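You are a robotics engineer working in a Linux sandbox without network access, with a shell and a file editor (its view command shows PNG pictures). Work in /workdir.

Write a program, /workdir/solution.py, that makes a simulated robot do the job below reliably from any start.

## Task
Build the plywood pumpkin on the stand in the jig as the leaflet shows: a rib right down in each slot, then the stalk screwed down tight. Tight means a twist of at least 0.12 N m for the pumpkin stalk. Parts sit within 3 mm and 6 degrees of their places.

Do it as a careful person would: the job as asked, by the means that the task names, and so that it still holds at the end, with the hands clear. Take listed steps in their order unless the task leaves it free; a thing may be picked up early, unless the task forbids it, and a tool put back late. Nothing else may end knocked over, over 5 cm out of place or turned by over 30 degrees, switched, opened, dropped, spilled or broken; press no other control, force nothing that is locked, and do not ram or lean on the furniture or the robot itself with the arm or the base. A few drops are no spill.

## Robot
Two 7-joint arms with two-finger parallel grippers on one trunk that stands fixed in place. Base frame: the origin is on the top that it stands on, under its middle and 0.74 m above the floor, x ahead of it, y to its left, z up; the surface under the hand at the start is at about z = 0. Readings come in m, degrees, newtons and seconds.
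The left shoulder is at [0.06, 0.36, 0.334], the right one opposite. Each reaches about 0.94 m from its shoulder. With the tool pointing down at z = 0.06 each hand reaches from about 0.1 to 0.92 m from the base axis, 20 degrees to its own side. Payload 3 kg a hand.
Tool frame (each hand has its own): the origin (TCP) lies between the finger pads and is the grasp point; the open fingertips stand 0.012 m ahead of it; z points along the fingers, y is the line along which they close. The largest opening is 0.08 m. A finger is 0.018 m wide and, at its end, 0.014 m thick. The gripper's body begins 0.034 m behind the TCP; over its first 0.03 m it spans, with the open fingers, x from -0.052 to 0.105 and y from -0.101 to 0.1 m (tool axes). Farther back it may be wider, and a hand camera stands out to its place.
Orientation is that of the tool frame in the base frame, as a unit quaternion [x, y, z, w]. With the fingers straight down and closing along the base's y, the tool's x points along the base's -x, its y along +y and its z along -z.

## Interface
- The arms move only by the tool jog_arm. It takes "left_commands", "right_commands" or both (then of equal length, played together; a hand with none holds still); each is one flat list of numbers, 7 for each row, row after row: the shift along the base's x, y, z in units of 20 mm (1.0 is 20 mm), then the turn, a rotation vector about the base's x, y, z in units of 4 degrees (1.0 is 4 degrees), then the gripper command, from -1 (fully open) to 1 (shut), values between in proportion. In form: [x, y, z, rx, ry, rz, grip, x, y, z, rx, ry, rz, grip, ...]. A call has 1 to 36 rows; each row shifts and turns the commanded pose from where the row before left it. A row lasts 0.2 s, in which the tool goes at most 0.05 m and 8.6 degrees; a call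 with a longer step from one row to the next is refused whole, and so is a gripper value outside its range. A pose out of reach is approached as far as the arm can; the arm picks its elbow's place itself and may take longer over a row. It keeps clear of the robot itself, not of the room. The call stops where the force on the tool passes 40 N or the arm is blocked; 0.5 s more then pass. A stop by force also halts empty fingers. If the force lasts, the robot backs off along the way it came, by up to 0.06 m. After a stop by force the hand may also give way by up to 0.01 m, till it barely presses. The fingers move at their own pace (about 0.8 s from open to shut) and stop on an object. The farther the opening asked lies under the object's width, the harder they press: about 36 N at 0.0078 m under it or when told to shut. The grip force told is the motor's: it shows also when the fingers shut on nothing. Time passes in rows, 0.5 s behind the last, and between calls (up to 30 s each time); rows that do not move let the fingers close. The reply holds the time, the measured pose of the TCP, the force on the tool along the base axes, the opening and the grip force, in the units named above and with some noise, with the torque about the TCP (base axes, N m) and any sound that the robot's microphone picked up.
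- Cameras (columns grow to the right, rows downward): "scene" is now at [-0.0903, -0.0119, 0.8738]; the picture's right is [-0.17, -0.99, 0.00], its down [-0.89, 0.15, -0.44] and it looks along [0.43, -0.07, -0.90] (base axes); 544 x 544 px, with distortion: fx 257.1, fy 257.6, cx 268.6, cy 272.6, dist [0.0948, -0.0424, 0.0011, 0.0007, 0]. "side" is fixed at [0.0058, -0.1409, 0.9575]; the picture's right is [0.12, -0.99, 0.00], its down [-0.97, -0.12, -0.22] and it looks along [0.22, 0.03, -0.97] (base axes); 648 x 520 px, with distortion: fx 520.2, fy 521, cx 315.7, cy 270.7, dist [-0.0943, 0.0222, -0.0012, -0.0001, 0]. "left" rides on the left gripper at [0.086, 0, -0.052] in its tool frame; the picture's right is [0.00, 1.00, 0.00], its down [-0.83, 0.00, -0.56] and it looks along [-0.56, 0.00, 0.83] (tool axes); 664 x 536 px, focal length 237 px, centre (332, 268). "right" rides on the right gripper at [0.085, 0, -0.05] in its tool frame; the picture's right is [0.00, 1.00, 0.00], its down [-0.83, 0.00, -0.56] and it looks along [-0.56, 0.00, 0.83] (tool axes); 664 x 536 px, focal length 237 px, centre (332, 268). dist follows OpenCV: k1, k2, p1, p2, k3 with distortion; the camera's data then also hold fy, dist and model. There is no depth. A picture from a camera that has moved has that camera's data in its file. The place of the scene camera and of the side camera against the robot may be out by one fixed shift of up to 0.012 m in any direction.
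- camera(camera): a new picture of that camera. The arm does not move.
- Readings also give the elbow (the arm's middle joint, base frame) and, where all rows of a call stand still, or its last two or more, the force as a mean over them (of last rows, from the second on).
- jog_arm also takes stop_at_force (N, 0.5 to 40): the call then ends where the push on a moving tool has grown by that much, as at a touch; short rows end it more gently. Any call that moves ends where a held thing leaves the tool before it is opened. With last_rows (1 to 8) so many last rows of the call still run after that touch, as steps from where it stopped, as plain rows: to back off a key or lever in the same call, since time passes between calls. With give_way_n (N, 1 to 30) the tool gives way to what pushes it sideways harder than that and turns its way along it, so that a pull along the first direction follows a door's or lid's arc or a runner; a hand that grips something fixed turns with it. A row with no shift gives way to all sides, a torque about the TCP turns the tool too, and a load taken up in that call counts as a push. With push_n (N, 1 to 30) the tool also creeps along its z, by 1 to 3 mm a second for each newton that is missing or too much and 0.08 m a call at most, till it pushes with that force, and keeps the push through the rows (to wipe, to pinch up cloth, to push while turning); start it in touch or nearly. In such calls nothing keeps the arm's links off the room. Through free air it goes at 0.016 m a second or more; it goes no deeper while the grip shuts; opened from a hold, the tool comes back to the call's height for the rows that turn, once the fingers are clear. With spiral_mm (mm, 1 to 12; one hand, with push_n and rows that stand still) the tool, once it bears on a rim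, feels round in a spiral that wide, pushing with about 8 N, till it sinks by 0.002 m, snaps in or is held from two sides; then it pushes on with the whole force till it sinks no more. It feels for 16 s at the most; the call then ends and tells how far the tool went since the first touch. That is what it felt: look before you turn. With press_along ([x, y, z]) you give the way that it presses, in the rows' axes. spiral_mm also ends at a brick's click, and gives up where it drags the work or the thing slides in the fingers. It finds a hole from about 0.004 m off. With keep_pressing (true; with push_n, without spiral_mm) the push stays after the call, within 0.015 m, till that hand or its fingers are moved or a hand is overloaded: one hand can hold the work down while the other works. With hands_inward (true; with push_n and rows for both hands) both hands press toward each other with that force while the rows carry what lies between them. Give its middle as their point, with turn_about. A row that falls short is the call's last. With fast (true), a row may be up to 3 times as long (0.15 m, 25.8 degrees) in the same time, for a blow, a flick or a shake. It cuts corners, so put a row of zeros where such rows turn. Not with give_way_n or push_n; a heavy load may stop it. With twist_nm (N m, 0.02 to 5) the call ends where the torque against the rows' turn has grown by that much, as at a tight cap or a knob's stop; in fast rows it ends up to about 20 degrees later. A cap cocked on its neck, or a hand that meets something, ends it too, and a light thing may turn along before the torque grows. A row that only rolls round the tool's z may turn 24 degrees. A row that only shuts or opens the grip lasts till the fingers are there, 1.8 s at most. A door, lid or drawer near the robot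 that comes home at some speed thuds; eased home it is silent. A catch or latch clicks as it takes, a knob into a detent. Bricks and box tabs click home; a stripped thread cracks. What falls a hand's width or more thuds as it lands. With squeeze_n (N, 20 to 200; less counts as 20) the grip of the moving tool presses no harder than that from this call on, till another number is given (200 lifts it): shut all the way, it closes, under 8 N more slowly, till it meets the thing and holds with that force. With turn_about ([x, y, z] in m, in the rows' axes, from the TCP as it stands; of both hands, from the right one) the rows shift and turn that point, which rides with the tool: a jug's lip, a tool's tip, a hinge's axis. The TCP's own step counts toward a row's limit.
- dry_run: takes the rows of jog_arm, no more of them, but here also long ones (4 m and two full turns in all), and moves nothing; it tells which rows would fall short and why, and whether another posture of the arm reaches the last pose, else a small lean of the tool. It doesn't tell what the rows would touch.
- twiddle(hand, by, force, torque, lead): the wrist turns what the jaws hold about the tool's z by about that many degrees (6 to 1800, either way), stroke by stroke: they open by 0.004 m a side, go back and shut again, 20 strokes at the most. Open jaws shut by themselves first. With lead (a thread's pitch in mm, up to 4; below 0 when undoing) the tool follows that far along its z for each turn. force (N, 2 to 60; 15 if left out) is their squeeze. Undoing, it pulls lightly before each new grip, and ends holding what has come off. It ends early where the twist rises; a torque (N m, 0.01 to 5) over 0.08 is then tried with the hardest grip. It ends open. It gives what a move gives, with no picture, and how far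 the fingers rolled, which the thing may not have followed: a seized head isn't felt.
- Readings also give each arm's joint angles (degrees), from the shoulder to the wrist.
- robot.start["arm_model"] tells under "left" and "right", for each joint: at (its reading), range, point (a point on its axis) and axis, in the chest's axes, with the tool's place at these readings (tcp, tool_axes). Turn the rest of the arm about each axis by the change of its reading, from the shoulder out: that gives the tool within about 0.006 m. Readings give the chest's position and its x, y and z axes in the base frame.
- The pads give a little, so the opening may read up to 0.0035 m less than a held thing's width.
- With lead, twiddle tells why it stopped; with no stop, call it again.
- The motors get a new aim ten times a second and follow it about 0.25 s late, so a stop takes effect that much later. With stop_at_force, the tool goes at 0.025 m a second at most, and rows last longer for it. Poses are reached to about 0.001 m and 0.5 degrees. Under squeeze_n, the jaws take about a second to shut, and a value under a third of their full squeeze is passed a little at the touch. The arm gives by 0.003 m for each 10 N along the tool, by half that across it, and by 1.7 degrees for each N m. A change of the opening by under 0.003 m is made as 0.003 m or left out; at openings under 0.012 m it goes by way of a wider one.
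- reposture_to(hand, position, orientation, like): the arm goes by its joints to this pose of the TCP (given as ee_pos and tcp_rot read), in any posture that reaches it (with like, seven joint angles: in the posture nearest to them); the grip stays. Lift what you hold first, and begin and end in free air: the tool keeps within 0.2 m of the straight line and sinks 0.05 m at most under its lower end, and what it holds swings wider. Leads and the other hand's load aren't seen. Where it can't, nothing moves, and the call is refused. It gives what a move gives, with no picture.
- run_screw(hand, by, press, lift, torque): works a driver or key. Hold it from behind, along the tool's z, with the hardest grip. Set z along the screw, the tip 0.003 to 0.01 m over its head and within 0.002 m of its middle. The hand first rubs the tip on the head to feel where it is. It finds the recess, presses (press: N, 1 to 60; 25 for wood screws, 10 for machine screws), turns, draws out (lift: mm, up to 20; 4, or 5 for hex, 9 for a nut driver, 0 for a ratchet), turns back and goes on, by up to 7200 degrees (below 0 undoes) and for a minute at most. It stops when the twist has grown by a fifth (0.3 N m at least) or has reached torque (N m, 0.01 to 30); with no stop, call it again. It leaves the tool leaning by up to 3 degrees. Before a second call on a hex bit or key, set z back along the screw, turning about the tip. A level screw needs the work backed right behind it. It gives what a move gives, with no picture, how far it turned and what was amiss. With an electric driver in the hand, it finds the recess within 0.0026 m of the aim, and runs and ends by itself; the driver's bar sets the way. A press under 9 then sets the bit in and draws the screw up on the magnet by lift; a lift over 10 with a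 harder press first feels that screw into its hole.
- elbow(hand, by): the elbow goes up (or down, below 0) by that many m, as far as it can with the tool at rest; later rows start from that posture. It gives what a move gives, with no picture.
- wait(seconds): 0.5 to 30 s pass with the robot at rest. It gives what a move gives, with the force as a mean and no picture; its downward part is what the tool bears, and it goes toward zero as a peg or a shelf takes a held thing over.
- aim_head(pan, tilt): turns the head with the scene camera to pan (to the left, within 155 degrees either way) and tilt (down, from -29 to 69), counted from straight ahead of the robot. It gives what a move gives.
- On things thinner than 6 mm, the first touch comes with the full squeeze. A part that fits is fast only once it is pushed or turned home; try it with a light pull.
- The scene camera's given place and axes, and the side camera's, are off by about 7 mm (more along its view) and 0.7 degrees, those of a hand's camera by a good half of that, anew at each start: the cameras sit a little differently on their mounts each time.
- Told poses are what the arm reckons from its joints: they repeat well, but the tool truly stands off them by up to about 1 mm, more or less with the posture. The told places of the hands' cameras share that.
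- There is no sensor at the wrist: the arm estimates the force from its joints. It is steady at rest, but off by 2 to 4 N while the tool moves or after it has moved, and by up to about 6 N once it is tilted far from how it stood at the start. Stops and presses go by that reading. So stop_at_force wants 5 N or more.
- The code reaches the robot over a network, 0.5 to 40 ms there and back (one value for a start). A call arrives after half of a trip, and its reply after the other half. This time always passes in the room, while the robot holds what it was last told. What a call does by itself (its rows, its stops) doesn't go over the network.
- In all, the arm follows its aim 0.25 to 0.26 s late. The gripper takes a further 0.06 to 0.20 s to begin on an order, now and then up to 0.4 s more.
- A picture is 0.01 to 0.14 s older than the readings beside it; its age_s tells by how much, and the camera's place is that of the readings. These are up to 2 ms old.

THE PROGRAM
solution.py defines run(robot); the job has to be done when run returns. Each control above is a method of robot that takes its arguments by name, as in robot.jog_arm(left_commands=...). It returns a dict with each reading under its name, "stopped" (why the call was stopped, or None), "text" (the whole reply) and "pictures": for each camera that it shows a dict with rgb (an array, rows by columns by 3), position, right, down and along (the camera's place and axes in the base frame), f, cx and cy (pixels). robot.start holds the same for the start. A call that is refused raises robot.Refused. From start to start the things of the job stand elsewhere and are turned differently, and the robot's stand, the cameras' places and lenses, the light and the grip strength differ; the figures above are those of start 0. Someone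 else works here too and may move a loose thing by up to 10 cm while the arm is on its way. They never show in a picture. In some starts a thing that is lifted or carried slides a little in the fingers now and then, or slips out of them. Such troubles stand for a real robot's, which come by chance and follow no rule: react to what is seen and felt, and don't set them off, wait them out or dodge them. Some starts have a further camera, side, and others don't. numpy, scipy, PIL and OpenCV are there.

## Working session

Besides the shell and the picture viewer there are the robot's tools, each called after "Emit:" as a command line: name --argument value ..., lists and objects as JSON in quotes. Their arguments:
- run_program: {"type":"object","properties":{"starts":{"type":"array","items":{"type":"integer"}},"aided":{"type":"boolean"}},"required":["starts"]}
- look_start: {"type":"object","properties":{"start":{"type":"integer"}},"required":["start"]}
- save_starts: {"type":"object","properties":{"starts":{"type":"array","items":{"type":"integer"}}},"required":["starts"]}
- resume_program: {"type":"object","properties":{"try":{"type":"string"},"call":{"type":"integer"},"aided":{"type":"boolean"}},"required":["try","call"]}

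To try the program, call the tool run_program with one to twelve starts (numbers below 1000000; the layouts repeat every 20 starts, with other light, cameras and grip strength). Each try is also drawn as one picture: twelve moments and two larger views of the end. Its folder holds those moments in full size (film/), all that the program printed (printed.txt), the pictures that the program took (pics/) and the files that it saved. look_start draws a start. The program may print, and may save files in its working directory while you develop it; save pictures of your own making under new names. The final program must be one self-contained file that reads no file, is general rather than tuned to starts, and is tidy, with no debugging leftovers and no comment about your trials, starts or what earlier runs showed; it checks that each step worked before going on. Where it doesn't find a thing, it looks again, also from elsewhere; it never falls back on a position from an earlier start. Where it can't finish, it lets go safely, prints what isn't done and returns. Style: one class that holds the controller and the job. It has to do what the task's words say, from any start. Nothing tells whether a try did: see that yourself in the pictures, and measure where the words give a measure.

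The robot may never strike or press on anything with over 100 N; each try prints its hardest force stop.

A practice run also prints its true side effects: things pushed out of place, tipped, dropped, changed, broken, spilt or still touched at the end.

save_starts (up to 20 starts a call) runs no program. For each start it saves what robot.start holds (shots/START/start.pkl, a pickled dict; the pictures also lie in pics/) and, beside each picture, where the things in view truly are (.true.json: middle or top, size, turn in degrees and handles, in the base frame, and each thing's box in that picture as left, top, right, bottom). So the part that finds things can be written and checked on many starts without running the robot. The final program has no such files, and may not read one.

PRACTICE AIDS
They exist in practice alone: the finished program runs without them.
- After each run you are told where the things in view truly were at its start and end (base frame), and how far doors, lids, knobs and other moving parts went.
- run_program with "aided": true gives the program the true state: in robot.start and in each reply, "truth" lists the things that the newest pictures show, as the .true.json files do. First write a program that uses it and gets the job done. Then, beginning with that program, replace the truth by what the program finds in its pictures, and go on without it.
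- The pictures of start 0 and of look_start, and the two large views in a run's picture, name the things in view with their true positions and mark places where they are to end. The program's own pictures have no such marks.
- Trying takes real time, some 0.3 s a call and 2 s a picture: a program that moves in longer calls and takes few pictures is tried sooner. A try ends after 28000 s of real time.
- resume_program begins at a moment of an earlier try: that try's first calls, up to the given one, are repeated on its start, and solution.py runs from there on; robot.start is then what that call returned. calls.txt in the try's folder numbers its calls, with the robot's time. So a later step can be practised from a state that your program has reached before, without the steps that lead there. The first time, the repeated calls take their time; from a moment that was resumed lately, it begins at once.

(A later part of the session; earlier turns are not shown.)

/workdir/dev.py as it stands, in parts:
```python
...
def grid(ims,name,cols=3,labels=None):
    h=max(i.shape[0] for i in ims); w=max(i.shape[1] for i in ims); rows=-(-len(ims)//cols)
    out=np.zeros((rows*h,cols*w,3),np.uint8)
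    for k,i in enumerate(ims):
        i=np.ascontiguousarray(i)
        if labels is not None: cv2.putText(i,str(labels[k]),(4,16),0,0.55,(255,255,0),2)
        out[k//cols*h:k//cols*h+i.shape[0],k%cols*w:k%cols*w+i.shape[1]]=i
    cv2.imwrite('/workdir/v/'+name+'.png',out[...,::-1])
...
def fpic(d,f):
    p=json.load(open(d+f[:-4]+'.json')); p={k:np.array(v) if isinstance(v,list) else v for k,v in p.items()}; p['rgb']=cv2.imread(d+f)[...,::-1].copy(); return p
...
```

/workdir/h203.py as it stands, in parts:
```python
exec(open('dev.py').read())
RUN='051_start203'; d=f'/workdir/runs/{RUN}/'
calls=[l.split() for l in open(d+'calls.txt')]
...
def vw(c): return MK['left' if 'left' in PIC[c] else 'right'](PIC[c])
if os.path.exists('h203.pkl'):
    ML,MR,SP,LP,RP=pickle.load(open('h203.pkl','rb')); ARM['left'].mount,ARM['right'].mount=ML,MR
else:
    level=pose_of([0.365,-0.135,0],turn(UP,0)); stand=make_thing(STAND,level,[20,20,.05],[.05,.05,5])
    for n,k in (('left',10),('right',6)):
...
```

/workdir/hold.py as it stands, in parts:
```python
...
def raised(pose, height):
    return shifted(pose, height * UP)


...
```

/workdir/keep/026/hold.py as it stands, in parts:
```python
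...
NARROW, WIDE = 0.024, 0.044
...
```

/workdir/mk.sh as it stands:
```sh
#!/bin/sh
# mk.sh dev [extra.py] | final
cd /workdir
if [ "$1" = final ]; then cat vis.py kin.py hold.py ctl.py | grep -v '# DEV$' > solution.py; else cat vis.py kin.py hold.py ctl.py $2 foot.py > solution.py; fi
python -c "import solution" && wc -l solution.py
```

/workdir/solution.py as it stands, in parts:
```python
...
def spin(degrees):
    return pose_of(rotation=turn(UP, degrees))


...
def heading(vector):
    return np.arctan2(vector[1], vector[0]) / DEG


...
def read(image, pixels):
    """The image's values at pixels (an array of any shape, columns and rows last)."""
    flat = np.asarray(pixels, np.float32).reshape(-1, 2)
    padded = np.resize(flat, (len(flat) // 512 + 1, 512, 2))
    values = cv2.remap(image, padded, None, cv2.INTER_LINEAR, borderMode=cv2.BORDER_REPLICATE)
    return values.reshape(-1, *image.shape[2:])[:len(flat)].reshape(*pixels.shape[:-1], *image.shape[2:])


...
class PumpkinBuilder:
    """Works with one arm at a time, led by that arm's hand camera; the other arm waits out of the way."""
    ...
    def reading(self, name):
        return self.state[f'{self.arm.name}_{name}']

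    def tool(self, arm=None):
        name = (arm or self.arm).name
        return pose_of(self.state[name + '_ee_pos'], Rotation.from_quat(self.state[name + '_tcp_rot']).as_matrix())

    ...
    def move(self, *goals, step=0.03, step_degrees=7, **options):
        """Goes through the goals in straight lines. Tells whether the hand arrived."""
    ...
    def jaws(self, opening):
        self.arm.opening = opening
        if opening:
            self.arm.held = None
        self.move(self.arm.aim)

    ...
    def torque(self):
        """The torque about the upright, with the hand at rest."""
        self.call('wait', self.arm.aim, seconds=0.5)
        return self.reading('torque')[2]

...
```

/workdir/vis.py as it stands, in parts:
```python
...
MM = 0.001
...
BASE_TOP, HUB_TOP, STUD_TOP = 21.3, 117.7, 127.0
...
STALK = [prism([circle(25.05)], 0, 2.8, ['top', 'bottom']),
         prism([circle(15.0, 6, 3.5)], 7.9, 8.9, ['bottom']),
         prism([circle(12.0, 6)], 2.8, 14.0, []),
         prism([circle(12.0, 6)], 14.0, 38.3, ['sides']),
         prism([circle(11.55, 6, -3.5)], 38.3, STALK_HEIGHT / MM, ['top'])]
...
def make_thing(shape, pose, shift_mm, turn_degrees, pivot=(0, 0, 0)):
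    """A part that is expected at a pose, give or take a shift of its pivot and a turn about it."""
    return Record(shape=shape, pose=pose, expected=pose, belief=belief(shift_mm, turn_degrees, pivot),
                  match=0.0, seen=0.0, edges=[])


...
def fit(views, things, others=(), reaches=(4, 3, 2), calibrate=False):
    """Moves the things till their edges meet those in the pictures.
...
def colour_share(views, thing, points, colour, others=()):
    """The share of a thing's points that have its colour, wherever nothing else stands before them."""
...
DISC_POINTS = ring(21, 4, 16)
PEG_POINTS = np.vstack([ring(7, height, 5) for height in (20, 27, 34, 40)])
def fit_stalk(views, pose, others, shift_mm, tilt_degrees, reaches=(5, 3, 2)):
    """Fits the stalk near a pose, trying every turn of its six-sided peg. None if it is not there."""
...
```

Emit:
run_program --starts '[224,225,226,227,228,229,230,231,232,233,234,239]'

```text
start 224: the program ran to its end; ended at 568 s after 348 calls; force stops 0; side effects: none; picture: runs/054_start224/film.png
truly, at the start (base frame, m): pumpkin rib middle [0.3, 0.051, 0.067], turned 90.0 degrees; pumpkin rib middle [0.365, 0.051, 0.067], turned 90.0 degrees; pumpkin rib middle [0.43, 0.051, 0.067], turned 90.0 degrees; pumpkin rib middle [0.3, -0.321, 0.067], turned -90.0 degrees; pumpkin rib middle [0.365, -0.321, 0.067], turned -90.0 degrees; pumpkin rib middle [0.43, -0.321, 0.067], turned -90.0 degrees; pumpkin stalk middle [0.185, -0.217, 0.021], turned -120.0 degrees; pumpkin leaflet middle [0.571, -0.176, 0.133], turned -90.0 degrees; bow-tie wedge middle [0.395, 0.2, 0.007], turned -20.0 degrees; slotted oak stand middle [0.365, -0.135, 0.064], turned -90.0 degrees
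truly, at the end (base frame, m): pumpkin rib middle [0.322, -0.109, 0.067], turned 149.0 degrees; pumpkin rib middle [0.366, -0.085, 0.067], turned 90.0 degrees; pumpkin rib middle [0.409, -0.111, 0.067], turned 30.0 degrees; pumpkin rib middle [0.321, -0.159, 0.067], turned -151.0 degrees; pumpkin rib middle [0.364, -0.185, 0.067], turned -91.0 degrees; pumpkin rib middle [0.408, -0.161, 0.067], turned -31.0 degrees; pumpkin stalk middle [0.365, -0.135, 0.139], turned 92.0 degrees
Done: all ribs are down in their slots; the stalk is tight (0.35 N m).

start 225: the program ran to its end; ended at 548 s after 351 calls; force stops 0; side effects: none; picture: runs/054_start225/film.png
truly, at the start (base frame, m): pumpkin rib middle [0.3, 0.051, 0.067], turned 90.0 degrees; pumpkin rib middle [0.365, 0.051, 0.067], turned 90.0 degrees; pumpkin rib middle [0.43, 0.051, 0.067], turned 90.0 degrees; pumpkin rib middle [0.3, -0.321, 0.067], turned -90.0 degrees; pumpkin rib middle [0.365, -0.321, 0.067], turned -90.0 degrees; pumpkin rib middle [0.43, -0.321, 0.067], turned -90.0 degrees; pumpkin stalk middle [0.19, -0.218, 0.021], turned 80.0 degrees; pumpkin leaflet middle [0.584, -0.048, 0.133], turned -83.0 degrees; slotted oak stand middle [0.365, -0.135, 0.064], turned -90.0 degrees; bow-tie wedge middle [0.395, 0.2, 0.007], turned -20.0 degrees
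truly, at the end (base frame, m): pumpkin rib middle [0.322, -0.109, 0.067], turned 149.0 degrees; pumpkin rib middle [0.366, -0.085, 0.067], turned 89.0 degrees; pumpkin rib middle [0.409, -0.111, 0.067], turned 29.0 degrees; pumpkin rib middle [0.321, -0.16, 0.067], turned -151.0 degrees; pumpkin rib middle [0.364, -0.185, 0.067], turned -91.0 degrees; pumpkin rib middle [0.408, -0.161, 0.067], turned -31.0 degrees; pumpkin stalk middle [0.365, -0.135, 0.139], turned -67.0 degrees
Done: all ribs are down in their slots; the stalk is tight (0.30 N m).

start 226: the program ran to its end; ended at 529 s after 323 calls; force stops 0; side effects: none; picture: runs/054_start226/film.png
truly, at the start (base frame, m): pumpkin rib middle [0.3, 0.051, 0.067], turned 90.0 degrees; pumpkin rib middle [0.365, 0.051, 0.067], turned 90.0 degrees; pumpkin rib middle [0.43, 0.051, 0.067], turned 90.0 degrees; pumpkin rib middle [0.3, -0.321, 0.067], turned -90.0 degrees; pumpkin rib middle [0.365, -0.321, 0.067], turned -90.0 degrees; pumpkin rib middle [0.43, -0.321, 0.067], turned -90.0 degrees; pumpkin stalk middle [0.17, -0.118, 0.021], turned 160.0 degrees; pumpkin leaflet middle [0.606, -0.033, 0.133], turned -92.0 degrees; slotted oak stand middle [0.365, -0.135, 0.064], turned -90.0 degrees; bow-tie wedge middle [0.395, 0.2, 0.007], turned -20.0 degrees; bow-tie wedge middle [0.325, 0.2, 0.007], turned -120.0 degrees; grooved frame rail middle [0.36, 0.27, 0.011], turned 0.0 degrees; grooved frame rail middle [0.36, 0.34, 0.011], turned 0.0 degrees
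truly, at the end (base frame, m): pumpkin rib middle [0.322, -0.109, 0.067], turned 149.0 degrees; pumpkin rib middle [0.366, -0.085, 0.067], turned 89.0 degrees; pumpkin rib middle [0.409, -0.111, 0.067], turned 29.0 degrees; pumpkin rib middle [0.321, -0.159, 0.067], turned -151.0 degrees; pumpkin rib middle [0.364, -0.185, 0.067], turned -91.0 degrees; pumpkin rib middle [0.408, -0.161, 0.067], turned -31.0 degrees; pumpkin stalk middle [0.365, -0.135, 0.139], turned 165.0 degrees
Done: all ribs are down in their slots; the stalk is tight (0.38 N m).

start 227: the program ran to its end; ended at 631 s after 383 calls; force stops 0; side effects: none; picture: runs/054_start227/film.png
truly, at the start (base frame, m): pumpkin rib middle [0.3, 0.051, 0.067], turned 90.0 degrees; pumpkin rib middle [0.365, 0.051, 0.067], turned 90.0 degrees; pumpkin rib middle [0.43, 0.051, 0.067], turned 90.0 degrees; pumpkin rib middle [0.3, -0.321, 0.067], turned -90.0 degrees; pumpkin rib middle [0.365, -0.321, 0.067], turned -90.0 degrees; pumpkin rib middle [0.43, -0.321, 0.067], turned -90.0 degrees; pumpkin stalk middle [0.169, -0.174, 0.021], turned -92.0 degrees; pumpkin leaflet middle [0.587, -0.122, 0.133], turned -95.0 degrees; bow-tie wedge middle [0.395, 0.2, 0.007], turned -20.0 degrees; slotted oak stand middle [0.365, -0.135, 0.064], turned -90.0 degrees; grooved frame rail middle [0.36, 0.27, 0.011], turned 0.0 degrees; bow-tie wedge middle [0.325, 0.2, 0.007], turned -120.0 degrees
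truly, at the end (base frame, m): pumpkin rib middle [0.322, -0.109, 0.067], turned 150.0 degrees; pumpkin rib middle [0.366, -0.085, 0.067], turned 89.0 degrees; pumpkin rib middle [0.409, -0.111, 0.067], turned 29.0 degrees; pumpkin rib middle [0.321, -0.159, 0.067], turned -151.0 degrees; pumpkin rib middle [0.364, -0.185, 0.067], turned -91.0 degrees; pumpkin rib middle [0.408, -0.161, 0.067], turned -31.0 degrees; pumpkin stalk middle [0.365, -0.135, 0.139], turned 26.0 degrees
Done: all ribs are down in their slots; the stalk is tight (0.49 N m).

start 228: the program ran to its end; ended at 770 s after 634 calls; force stops 0; side effects: none; picture: runs/054_start228/film.png
truly, at the start (base frame, m): pumpkin rib middle [0.25, 0.051, 0.067], turned 90.0 degrees; pumpkin rib middle [0.315, 0.051, 0.067], turned 90.0 degrees; pumpkin rib middle [0.38, 0.051, 0.067], turned 90.0 degrees; pumpkin rib middle [0.25, -0.321, 0.067], turned -90.0 degrees; pumpkin rib middle [0.315, -0.321, 0.067], turned -90.0 degrees; pumpkin rib middle [0.38, -0.321, 0.067], turned -90.0 degrees; pumpkin stalk middle [0.067, -0.179, 0.021], turned 42.0 degrees; pumpkin leaflet middle [0.542, -0.126, 0.133], turned -86.0 degrees; slotted oak stand middle [0.315, -0.135, 0.064], turned -90.0 degrees; bow-tie wedge middle [0.345, 0.2, 0.007], turned -20.0 degrees
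truly, at the end (base frame, m): pumpkin rib middle [0.272, -0.109, 0.067], turned 149.0 degrees; pumpkin rib middle [0.316, -0.085, 0.067], turned 90.0 degrees; pumpkin rib middle [0.359, -0.111, 0.067], turned 30.0 degrees; pumpkin rib middle [0.271, -0.159, 0.067], turned -151.0 degrees; pumpkin rib middle [0.314, -0.185, 0.067], turned -91.0 degrees; pumpkin rib middle [0.358, -0.161, 0.067], turned -31.0 degrees; pumpkin stalk middle [0.315, -0.135, 0.139], turned -137.0 degrees
Done: all ribs are down in their slots; the stalk is tight (0.46 N m).

start 229: the program ran to its end; ended at 687 s after 449 calls; force stops 0; side effects: none; picture: runs/054_start229/film.png
truly, at the start (base frame, m): pumpkin rib middle [0.3, 0.051, 0.067], turned 90.0 degrees; pumpkin rib middle [0.365, 0.051, 0.067], turned 90.0 degrees; pumpkin rib middle [0.43, 0.051, 0.067], turned 90.0 degrees; pumpkin rib middle [0.3, -0.321, 0.067], turned -90.0 degrees; pumpkin rib middle [0.365, -0.321, 0.067], turned -90.0 degrees; pumpkin rib middle [0.43, -0.321, 0.067], turned -90.0 degrees; pumpkin stalk middle [0.173, -0.221, 0.021], turned 138.0 degrees; pumpkin leaflet middle [0.569, -0.096, 0.133], turned -88.0 degrees; slotted oak stand middle [0.365, -0.135, 0.064], turned -90.0 degrees; bow-tie wedge middle [0.395, 0.2, 0.007], turned -20.0 degrees; bow-tie wedge middle [0.325, 0.2, 0.007], turned -120.0 degrees
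truly, at the end (base frame, m): pumpkin rib middle [0.322, -0.109, 0.067], turned 149.0 degrees; pumpkin rib middle [0.366, -0.085, 0.067], turned 89.0 degrees; pumpkin rib middle [0.409, -0.111, 0.067], turned 29.0 degrees; pumpkin rib middle [0.321, -0.159, 0.067], turned -151.0 degrees; pumpkin rib middle [0.364, -0.185, 0.067], turned -91.0 degrees; pumpkin rib middle [0.408, -0.161, 0.067], turned -31.0 degrees; pumpkin stalk middle [0.365, -0.135, 0.139], turned -125.0 degrees
Done: all ribs are down in their slots; the stalk is tight (0.20 N m).

start 230: the program ran to its end; ended at 521 s after 319 calls; force stops 0; side effects: none; picture: runs/054_start230/film.png
truly, at the start (base frame, m): pumpkin rib middle [0.3, 0.051, 0.067], turned 90.0 degrees; pumpkin rib middle [0.365, 0.051, 0.067], turned 90.0 degrees; pumpkin rib middle [0.43, 0.051, 0.067], turned 90.0 degrees; pumpkin rib middle [0.3, -0.321, 0.067], turned -90.0 degrees; pumpkin rib middle [0.365, -0.321, 0.067], turned -90.0 degrees; pumpkin rib middle [0.43, -0.321, 0.067], turned -90.0 degrees; pumpkin stalk middle [0.239, -0.207, 0.021], turned 163.0 degrees; pumpkin leaflet middle [0.598, -0.212, 0.133], turned -97.0 degrees; bow-tie wedge middle [0.395, 0.2, 0.007], turned -20.0 degrees; slotted oak stand middle [0.365, -0.135, 0.064], turned -90.0 degrees; grooved frame rail middle [0.36, 0.27, 0.011], turned 0.0 degrees; bow-tie wedge middle [0.325, 0.2, 0.007], turned -120.0 degrees; grooved frame rail middle [0.36, 0.34, 0.011], turned 0.0 degrees
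truly, at the end (base frame, m): pumpkin rib middle [0.322, -0.109, 0.067], turned 149.0 degrees; pumpkin rib middle [0.366, -0.085, 0.067], turned 89.0 degrees; pumpkin rib middle [0.409, -0.111, 0.067], turned 29.0 degrees; pumpkin rib middle [0.321, -0.159, 0.067], turned -151.0 degrees; pumpkin rib middle [0.364, -0.185, 0.067], turned -91.0 degrees; pumpkin rib middle [0.408, -0.161, 0.067], turned -31.0 degrees; pumpkin stalk middle [0.365, -0.135, 0.139], turned -73.0 degrees
Done: all ribs are down in their slots; the stalk is tight (0.30 N m).

start 231: the program ran to its end; ended at 639 s after 398 calls; force stops 0; side effects: none; picture: runs/054_start231/film.png
truly, at the start (base frame, m): pumpkin rib middle [0.3, 0.051, 0.067], turned 90.0 degrees; pumpkin rib middle [0.365, 0.051, 0.067], turned 90.0 degrees; pumpkin rib middle [0.43, 0.051, 0.067], turned 90.0 degrees; pumpkin rib middle [0.3, -0.321, 0.067], turned -90.0 degrees; pumpkin rib middle [0.365, -0.321, 0.067], turned -90.0 degrees; pumpkin rib middle [0.43, -0.321, 0.067], turned -90.0 degrees; pumpkin stalk middle [0.141, -0.166, 0.021], turned 18.0 degrees; pumpkin leaflet middle [0.587, -0.071, 0.133], turned -85.0 degrees; slotted oak stand middle [0.365, -0.135, 0.064], turned -90.0 degrees; bow-tie wedge middle [0.395, 0.2, 0.007], turned -20.0 degrees
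truly, at the end (base frame, m): pumpkin rib middle [0.322, -0.109, 0.067], turned 149.0 degrees; pumpkin rib middle [0.366, -0.085, 0.067], turned 89.0 degrees; pumpkin rib middle [0.409, -0.111, 0.067], turned 29.0 degrees; pumpkin rib middle [0.321, -0.159, 0.067], turned -151.0 degrees; pumpkin rib middle [0.364, -0.185, 0.067], turned -91.0 degrees; pumpkin rib middle [0.408, -0.161, 0.067], turned -31.0 degrees; pumpkin stalk middle [0.365, -0.135, 0.139], turned 128.0 degrees
Done: all ribs are down in their slots; the stalk is tight (0.34 N m).

start 232: the program ran to its end; ended at 534 s after 323 calls; force stops 0; side effects: none; picture: runs/054_start232/film.png
truly, at the start (base frame, m): pumpkin rib middle [0.3, 0.051, 0.067], turned 90.0 degrees; pumpkin rib middle [0.365, 0.051, 0.067], turned 90.0 degrees; pumpkin rib middle [0.43, 0.051, 0.067], turned 90.0 degrees; pumpkin rib middle [0.3, -0.321, 0.067], turned -90.0 degrees; pumpkin rib middle [0.365, -0.321, 0.067], turned -90.0 degrees; pumpkin rib middle [0.43, -0.321, 0.067], turned -90.0 degrees; pumpkin stalk middle [0.181, -0.117, 0.021], turned 103.0 degrees; pumpkin leaflet middle [0.594, -0.03, 0.133], turned -87.0 degrees; slotted oak stand middle [0.365, -0.135, 0.064], turned -90.0 degrees; bow-tie wedge middle [0.395, 0.2, 0.007], turned -20.0 degrees; bow-tie wedge middle [0.325, 0.2, 0.007], turned -120.0 degrees; grooved frame rail middle [0.36, 0.27, 0.011], turned 0.0 degrees
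truly, at the end (base frame, m): pumpkin rib middle [0.322, -0.109, 0.067], turned 149.0 degrees; pumpkin rib middle [0.366, -0.085, 0.067], turned 89.0 degrees; pumpkin rib middle [0.409, -0.111, 0.067], turned 29.0 degrees; pumpkin rib middle [0.321, -0.159, 0.067], turned -151.0 degrees; pumpkin rib middle [0.364, -0.185, 0.067], turned -91.0 degrees; pumpkin rib middle [0.408, -0.161, 0.067], turned -31.0 degrees; pumpkin stalk middle [0.365, -0.135, 0.139], turned -79.0 degrees
Done: all ribs are down in their slots; the stalk is tight (0.38 N m).

start 233: the program ran to its end; ended at 520 s after 319 calls; force stops 0; side effects: none; picture: runs/054_start233/film.png
truly, at the start (base frame, m): pumpkin rib middle [0.25, 0.051, 0.067], turned 90.0 degrees; pumpkin rib middle [0.315, 0.051, 0.067], turned 90.0 degrees; pumpkin rib middle [0.38, 0.051, 0.067], turned 90.0 degrees; pumpkin rib middle [0.25, -0.321, 0.067], turned -90.0 degrees; pumpkin rib middle [0.315, -0.321, 0.067], turned -90.0 degrees; pumpkin rib middle [0.38, -0.321, 0.067], turned -90.0 degrees; pumpkin stalk middle [0.163, -0.212, 0.021], turned 121.0 degrees; pumpkin leaflet middle [0.526, -0.142, 0.133], turned -93.0 degrees; slotted oak stand middle [0.315, -0.135, 0.064], turned -90.0 degrees; bow-tie wedge middle [0.345, 0.2, 0.007], turned -20.0 degrees; bow-tie wedge middle [0.275, 0.2, 0.007], turned -120.0 degrees; grooved frame rail middle [0.31, 0.27, 0.011], turned 0.0 degrees
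truly, at the end (base frame, m): pumpkin rib middle [0.272, -0.109, 0.067], turned 149.0 degrees; pumpkin rib middle [0.316, -0.084, 0.067], turned 89.0 degrees; pumpkin rib middle [0.359, -0.11, 0.067], turned 30.0 degrees; pumpkin rib middle [0.271, -0.159, 0.067], turned -151.0 degrees; pumpkin rib middle [0.314, -0.185, 0.067], turned -91.0 degrees; pumpkin rib middle [0.358, -0.161, 0.067], turned -31.0 degrees; pumpkin stalk middle [0.315, -0.135, 0.139], turned -164.0 degrees
Done: all ribs are down in their slots; the stalk is tight (0.37 N m).

start 234: the program ran to its end; ended at 556 s after 352 calls; force stops 0; side effects: none; picture: runs/054_start234/film.png
truly, at the start (base frame, m): pumpkin rib middle [0.3, 0.051, 0.067], turned 90.0 degrees; pumpkin rib middle [0.365, 0.051, 0.067], turned 90.0 degrees; pumpkin rib middle [0.43, 0.051, 0.067], turned 90.0 degrees; pumpkin rib middle [0.3, -0.321, 0.067], turned -90.0 degrees; pumpkin rib middle [0.365, -0.321, 0.067], turned -90.0 degrees; pumpkin rib middle [0.43, -0.321, 0.067], turned -90.0 degrees; pumpkin stalk middle [0.229, -0.311, 0.021], turned 127.0 degrees; pumpkin leaflet middle [0.583, -0.149, 0.133], turned -97.0 degrees; slotted oak stand middle [0.365, -0.135, 0.064], turned -90.0 degrees; bow-tie wedge middle [0.395, 0.2, 0.007], turned -20.0 degrees
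truly, at the end (base frame, m): pumpkin rib middle [0.322, -0.109, 0.067], turned 149.0 degrees; pumpkin rib middle [0.366, -0.085, 0.067], turned 89.0 degrees; pumpkin rib middle [0.409, -0.111, 0.067], turned 29.0 degrees; pumpkin rib middle [0.364, -0.185, 0.067], turned -91.0 degrees; pumpkin rib middle [0.408, -0.161, 0.067], turned -31.0 degrees; pumpkin rib middle [0.321, -0.159, 0.067], turned -151.0 degrees; pumpkin stalk middle [0.365, -0.135, 0.139], turned -87.0 degrees
Done: all ribs are down in their slots; the stalk is tight (0.25 N m).

start 239: the program ran to its end; ended at 1088 s after 724 calls; force stops 0; side effects: none; picture: runs/054_start239/film.png
truly, at the start (base frame, m): pumpkin rib middle [0.3, 0.001, 0.067], turned 90.0 degrees; pumpkin rib middle [0.365, 0.001, 0.067], turned 90.0 degrees; pumpkin rib middle [0.43, 0.001, 0.067], turned 90.0 degrees; pumpkin rib middle [0.3, -0.371, 0.067], turned -90.0 degrees; pumpkin rib middle [0.365, -0.371, 0.067], turned -90.0 degrees; pumpkin rib middle [0.43, -0.371, 0.067], turned -90.0 degrees; pumpkin stalk middle [0.136, -0.257, 0.021], turned 167.0 degrees; pumpkin leaflet middle [0.585, -0.246, 0.133], turned -82.0 degrees; slotted oak stand middle [0.365, -0.185, 0.064], turned -90.0 degrees; bow-tie wedge middle [0.395, 0.15, 0.007], turned -20.0 degrees; bow-tie wedge middle [0.325, 0.15, 0.007], turned -120.0 degrees; grooved frame rail middle [0.36, 0.22, 0.011], turned 0.0 degrees
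truly, at the end (base frame, m): pumpkin rib middle [0.322, -0.159, 0.067], turned 149.0 degrees; pumpkin rib middle [0.366, -0.135, 0.067], turned 89.0 degrees; pumpkin rib middle [0.409, -0.161, 0.067], turned 29.0 degrees; pumpkin rib middle [0.321, -0.209, 0.067], turned -150.0 degrees; pumpkin rib middle [0.364, -0.235, 0.067], turned -91.0 degrees; pumpkin rib middle [0.408, -0.211, 0.067], turned -31.0 degrees; pumpkin stalk middle [0.365, -0.185, 0.139], turned 118.0 degrees
Done: all ribs are down in their slots; the stalk is tight (0.20 N m).
```

```bash
cd /workdir; cmp solution.py keep/053/solution.py && cmp solution.py runs/054_start239/solution.py && echo same
cat > t64.py <<'E'
exec(open('dev.py').read())
def pics(r):
    d=f'/workdir/runs/{r}/pics/'
    return d,sorted((f for f in os.listdir(d) if f.endswith('.png') and not f.startswith('000')),key=lambda f:int(f.split('_')[0]))
for r in sorted(os.listdir('runs')):
    if r[:3] in ('053','054'):
        d,fs=pics(r); print(r,len(fs),''.join(f.split('_')[1][0] for f in fs))
for r,name in (('054_start239','a'),('054_start228','b')):
    d,fs=pics(r); fs=fs[16:]
    grid([cv2.resize(fpic(d,f)['rgb'][:445],(186,125),interpolation=cv2.INTER_AREA) for f in fs],name,11,[f[:-4].replace('_left','l').replace('_right','r') for f in fs])
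E
python t64.py
```

```text
same
053_start210 80 llllllllllrrrrrrrrrrrrrrrrrrrrrrrrrrrrrrrlllllllllllllllllllllllllllllllllllllll
053_start211 70 llllllllllrrrrrrrrrrrrrrrrrrrrrrrrrrrrrrllllllllllllllllllllllllllllll
053_start212 69 llllllllllrrrrrrrrrrrrrrrrrrrrrrrrrrrrrrlllllllllllllllllllllllllllll
053_start214 69 llllllllllrrrrrrrrrrrrrrrrrrrrrrrrlllllllllllllllllllllllllllllllllll
053_start215 68 llllllllllrrrrrrrrrrrrrrrrrrrrrrrrrrrrrrllllllllllllllllllllllllllll
053_start216 68 llllllllllrrrrrrrrrrrrrrrrrrrrrrrrrrrrrrllllllllllllllllllllllllllll
053_start217 69 llllllllllrrrrrrrrrrrrrrrrrrrrrrrrrrrrrrlllllllllllllllllllllllllllll
053_start218 69 llllllllllrrrrrrrrrrrrrrrrrrrrrrrrlllllllllllllllllllllllllllllllllll
053_start220 67 llllllllllrrrrrrrrrrrrrrrrrrrrrrrrrrrrrrlllllllllllllllllllllllllll
053_start221 69 llllllllllrrrrrrrrrrrrrrrrrrrrrrrrrrrrrrlllllllllllllllllllllllllllll
053_start222 72 llllllllllrrrrrrrrrrrrrrrrrrrrrrrrrrrrrrllllllllllllllllllllllllllllllll
053_start223 77 llllllllllrrrrrrrrrrrrrrrrrrrrrrrrrrrrrrlllllllllllllllllllllllllllllllllllll
054_start224 70 llllllllllrrrrrrrrrrrrrrrrrrrrrrrrrrrrrrllllllllllllllllllllllllllllll
054_start225 70 llllllllllrrrrrrrrrrrrrrrrrrrrrrrrrrrrrrllllllllllllllllllllllllllllll
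054_start226 67 llllllllllrrrrrrrrrrrrrrrrrrrrrrrrrrrrrrlllllllllllllllllllllllllll
054_start227 79 llllllllllrrrrrrrrrrrrrrrrrrrrrrrrrrrrrrrrrrlllllllllllllllllllllllllllllllllll
054_start228 77 llllllllllrrrrrrrrrrrrrrrrrrrrrrrrlllllllllllllllllllllllllllllllrrrrrrrrrrrr
054_start229 89 llllllllllrrrrrrrrrrrrrrrrrrrrrrrrrrrrrrlllllllllllllllllllllllllllllllllllllllllllllllll
054_start230 69 llllllllllrrrrrrrrrrrrrrrrrrrrrrrrrrrrrrlllllllllllllllllllllllllllll
054_start231 73 llllllllllrrrrrrrrrrrrrrrrrrrrrrrrrrrrrrlllllllllllllllllllllllllllllllll
054_start232 69 llllllllllrrrrrrrrrrrrrrrrrrrrrrrrrrrrrrlllllllllllllllllllllllllllll
054_start233 68 llllllllllrrrrrrrrrrrrrrrrrrrrrrrrllllllllllllllllllllllllllllllllll
054_start234 68 llllllllllrrrrrrrrrrrrrrrrrrrrrrrrllllllllllllllllllllllllllllllllll
054_start239 112 llllllllllrrrrrrrrrrrrrrrrrrrrrrrrrrrrrrrrrrlllllllllllllllllllllllrrrrrrrrrrrrrrrrrrrllllllllllllllllllllllllll
```

View /workdir/v/a.png

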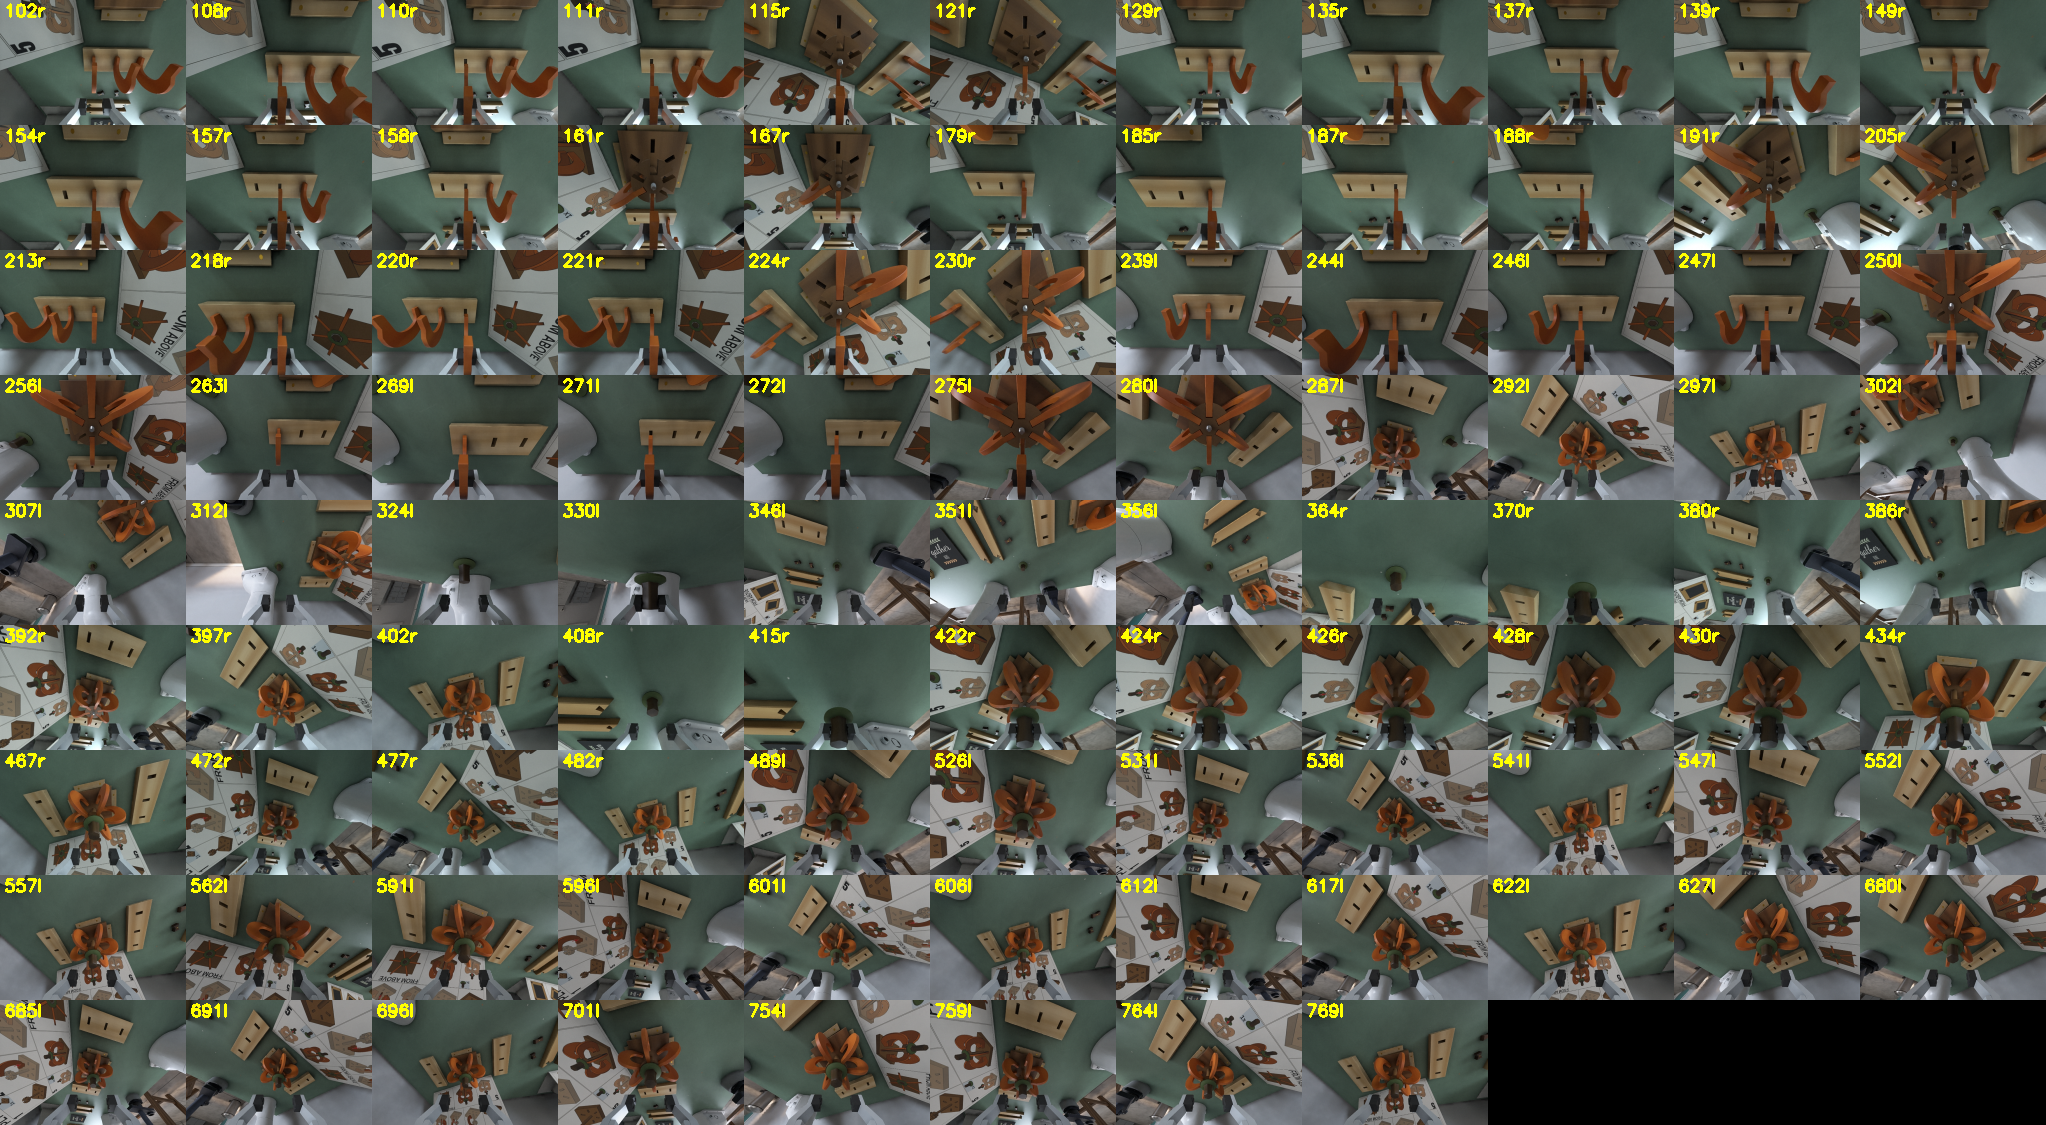

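View /workdir/v/b.png

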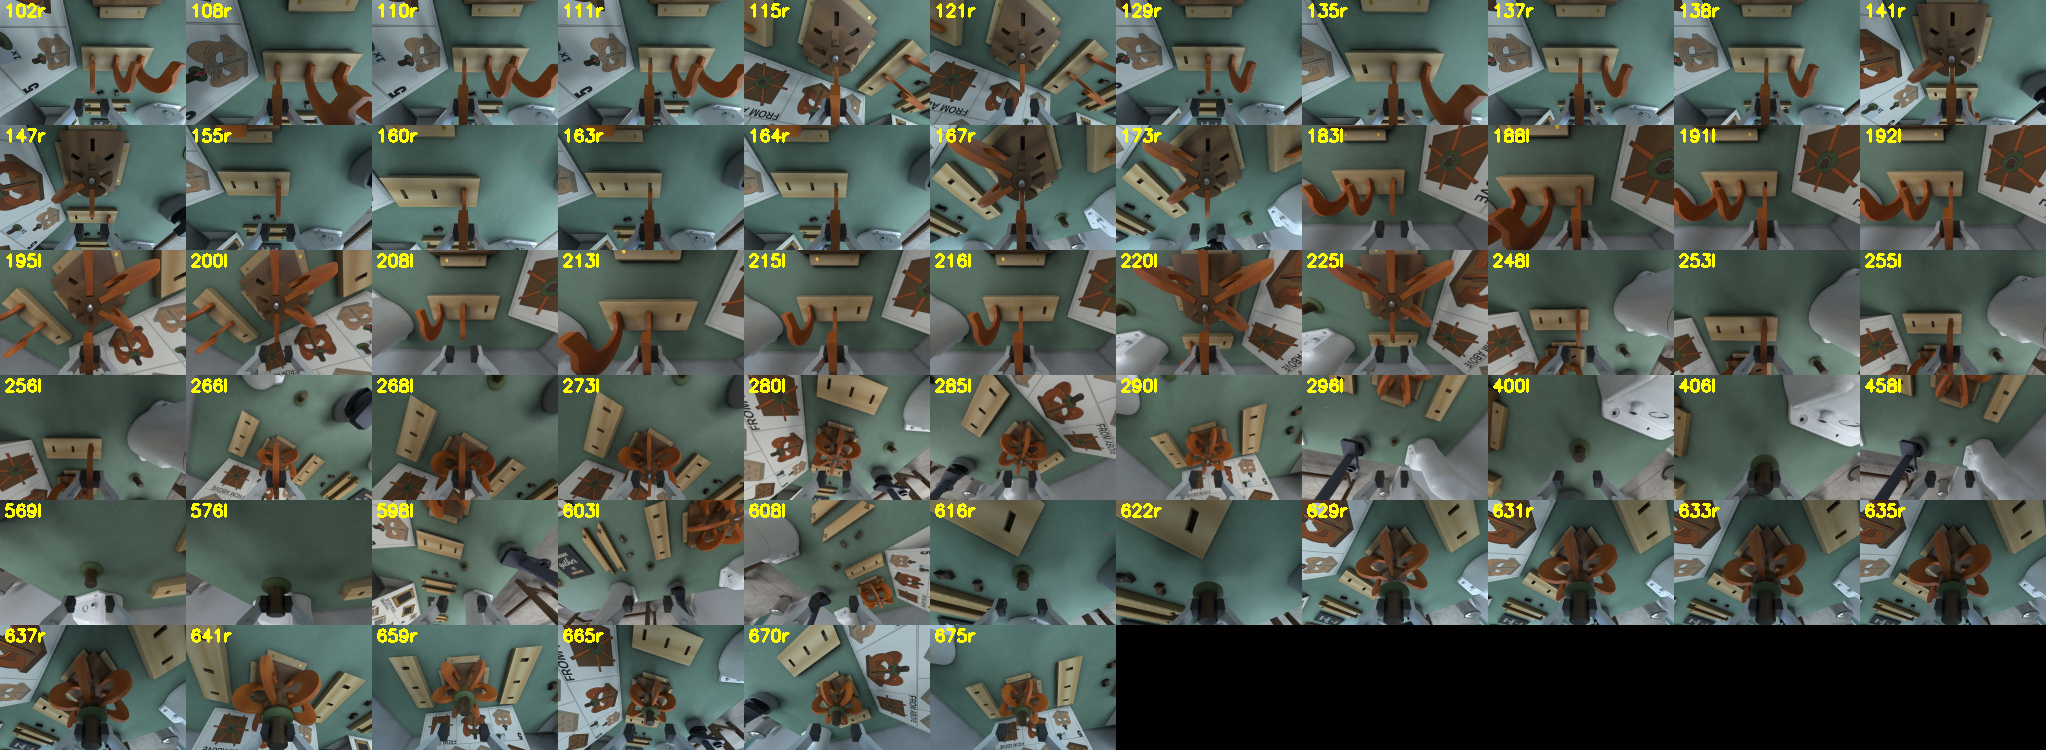

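```bash
cd /workdir
for r in runs/051_* runs/053_* runs/054_*; do printf "%s " ${r#runs/}; awk '{print $4}' $r/calls.txt | awk '$1=="twiddle"{t++; if(w){printf "w%d ",w; w=0}; printf "T"} $1=="wait"{w++} END{printf "w%d ",w}'; grep -o '(.*)' $r/printed.txt || echo; done
sed -e "s/^RUN='051_start203'; //" -e "s/h203.pkl'/'+RUN+'.pkl'/g" -e "s/\[0.365,-0.135,0\]/AT/" -e "s/'+RUN+'.pkl'/cache_'+RUN+'.pkl'/g" h203.py > hfin.py; cat hfin.py | head -12
```

```text
051_start200 TTw4 (0.32 N m)
051_start201 TTTw18 (0.34 N m)
051_start202 TTTw19 (0.36 N m)
051_start203 w0 
051_start204 TTTw7 (0.44 N m)
051_start205 TTTw22 (0.22 N m)
051_start206 TTw6 (0.45 N m)
051_start207 TTTw6 (0.38 N m)
051_start208 TTTw9 (0.27 N m)
051_start209 TTTw12 (0.33 N m)
051_start213 TTTw22 (0.41 N m)
051_start219 TTTw8 (0.19 N m)
053_start210 TTTw18 Tw10 (0.38 N m)
053_start211 TTw5 (0.55 N m)
053_start212 TTTw10 (0.52 N m)
053_start214 TTTw11 (0.46 N m)
053_start215 TTTw7 (0.27 N m)
053_start216 TTw9 (0.47 N m)
053_start217 TTTw13 (0.39 N m)
053_start218 TTTw8 (0.24 N m)
053_start220 TTTw8 (0.44 N m)
053_start221 TTTw7 (0.45 N m)
053_start222 TTTw6 (0.47 N m)
053_start223 TTTw21 (0.19 N m)
054_start224 TTTw18 (0.35 N m)
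054_start225 TTw22 (0.30 N m)
054_start226 TTTw12 (0.38 N m)
054_start227 TTTw6 Tw9 (0.49 N m)
054_start228 TTTw5 (0.46 N m)
054_start229 TTTw7 Tw8 (0.20 N m)
054_start230 TTw5 (0.30 N m)
054_start231 TTTw22 Tw9 (0.34 N m)
054_start232 TTTw9 (0.38 N m)
054_start233 TTTw6 (0.37 N m)
054_start234 TTTw22 (0.25 N m)
054_start239 TTTw12 Tw14 Tw10 Tw22 Tw22 (0.20 N m)
exec(open('dev.py').read())
d=f'/workdir/runs/{RUN}/'
calls=[l.split() for l in open(d+'calls.txt')]
cam=[int(c[0]) for c in calls if c[3]=='camera']
fs=sorted((f for f in os.listdir(d+'pics') if f.endswith('.png') and not f.startswith('000')),key=lambda f:int(f.split('_')[0]))
PIC=dict(zip(cam,fs)); MK={}; ARM={}
for n in ('left','right'): _,F,ARM[n],MK[n]=fviews(RUN,n); ARM[n].F=F
def vw(c): return MK['left' if 'left' in PIC[c] else 'right'](PIC[c])
if os.path.exists('cache_'+RUN+'.pkl'):
    ML,MR,SP,LP,RP=pickle.load(open('cache_'+RUN+'.pkl','rb')); ARM['left'].mount,ARM['right'].mount=ML,MR
else:
    level=pose_of(AT,turn(UP,0)); stand=make_thing(STAND,level,[20,20,.05],[.05,.05,5])
```

```bash
cd /workdir && grep -n twiddle runs/054_start239/calls.txt; cat > t65.py <<'E'
RUN='054_start239'; AT=[.365,-.185,0]
exec(open('hfin.py').read())
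tw=[int(c[0]) for c in calls if c[3]=='twiddle']; ims=[]
for c in sorted({min(k for k in cam if k>t) for t in tw}):
    v=vw(c); s=max((fit_stalk([v], raised(SP,(HUB_TOP+up)*MM), THINGS,[1,1,3],0.5) for up in (0,6)),key=match_of)
    t=make_thing(STALK,raised(SP,HUB_TOP*MM),[1,1,3],[.5,.5,15]); fit([v],[t],THINGS,(5,3,2))
    print(c,PIC[c],s and (pp(s.pose),round(s.match,2)),'raw',round(t.match,2),round(colour_share([v],t,DISC_POINTS,'olive',[Record(shape=STALK[1:],pose=t.pose)]),2),round(colour_share([v],t,PEG_POINTS,'wood'),2),HUB_TOP)
E
python t65.py; grep -h "twist " runs/050_start1013/trace.txt runs/050_start1038/trace.txt | tr '\n' ' ' | cut -c1-900
```

```text
400:400 540.5 s twiddle
401:401 601.4 s twiddle
402:402 624.7 s twiddle
455:455 715.4 s twiddle
526:526 817.8 s twiddle
589:589 919.3 s twiddle
661:661 1031.2 s twiddle
left 10 [1.  1.8 0.5] [-0.4 -0.1 -0.4] [ 364.5 -184.7   -0. ] [-0.  -0.   0.1] 0.9168636987545046
right 6 [-2.8 -4.1 -1.2] [-0.2  0.4 -0.3] [ 365.  -185.3    0. ] [-0.  -0.  -0.3] 0.9124296207555951
429 467_right.png ('[ 364.3 -185.4  117.8] [-0.   0.1  0.7]', 0.8) raw 0.8 0.8 0.87 117.7
486 526_left.png ('[ 364.7 -185.1  118.5] [ 0.1 -0.2 -5.1]', 0.78) raw 0.78 0.61 0.87 117.7
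549 591_left.png ('[ 364.4 -185.   118.3] [ 0.1 -0.1 -5.9]', 0.83) raw 0.83 0.74 0.87 117.7
636 680_left.png ('[ 364.6 -184.5  118.5] [ 0.  -0.  -3.7]', 0.81) raw 0.8 0.78 0.87 117.7
708 754_left.png ('[ 364.4 -184.2  118.2] [-0.   0.1 -5. ]', 0.8) raw 0.8 0.81 0.87 117.7
308 twil t506.3 [ 314.2 -134.4  146.1] w0.0376 F[1.3, 0.7, 0.4] ['hand', 'by', 'force', 'torque', 'lead'] ['fingers rolled: 111.0', 'strokes: 3', 'stopped: the twist at the wrist rose to the torque asked for']      twiddle the twist at the wrist rose to the torque asked for [  1.9   0.7 118.1] [-0.17, 0.17, -0.03]     twist -0.03     twist 0.15     twist 0.18     twist 0.15     twist 0.23     twist 0.25     twist 0.15     twist 0.16     twist 0.17     twist 0.15     twist 0.09     twist 0.23     twist 0.31 282 twil t482.5 [ 363.8 -135.2  148.4] w0.0357 F[1.2, 0.1, 0.4] ['hand', 'by', 'force', 'torque', 'lead'] ['fingers rolled: 1006.0', 'strokes: 8', 'stopped: the twist at the wrist rose to the torque asked for']      twiddle the twist at the wrist rose to the torque asked for [ -0.3  -1.2 119.9] [-0.09, 0.34, -0.17]     twist 0.17     twist 0.4 318 twil t546.8 [ 364.9 -134.7  145.9] w0.
```

```bash
cd /workdir
cat > x.py <<'E'

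def run(robot):
    b = PumpkinBuilder(robot); b.arm = b.arms[1]
    def tell(tag, n=4):
        ts = [b.torque() for _ in range(n)]
        tr = {t['name'][-5:]: t['yaw'] for t in b.state['truth'] if 'rib' not in t['name']}
        print(tag, 'hand %.1f' % heading(-b.tool()[:, 0]), 'Tz %.2f' % np.mean(ts), 'sd %.2f' % np.std(ts), 'w', b.reading('gripper_width'), 'g', b.reading('grip_force'), 'stalk', tr.get('stalk'), 'stand', tr.get('stand'), b.state.get('sound') or '')
    b.arm.opening = b.reading('gripper_width'); tell('open', 8)
    b.jaws(0); tell('shut', 8)
    for k in range(22):
        b.move(b.arm.aim @ spin(1 if k < 10 else 2)); tell(k)
    b.jaws(WIDE); tell('open', 8)
    print(b.state['text'][:1200])
E
./mk.sh dev x.py
```

```text
2277 solution.py
```

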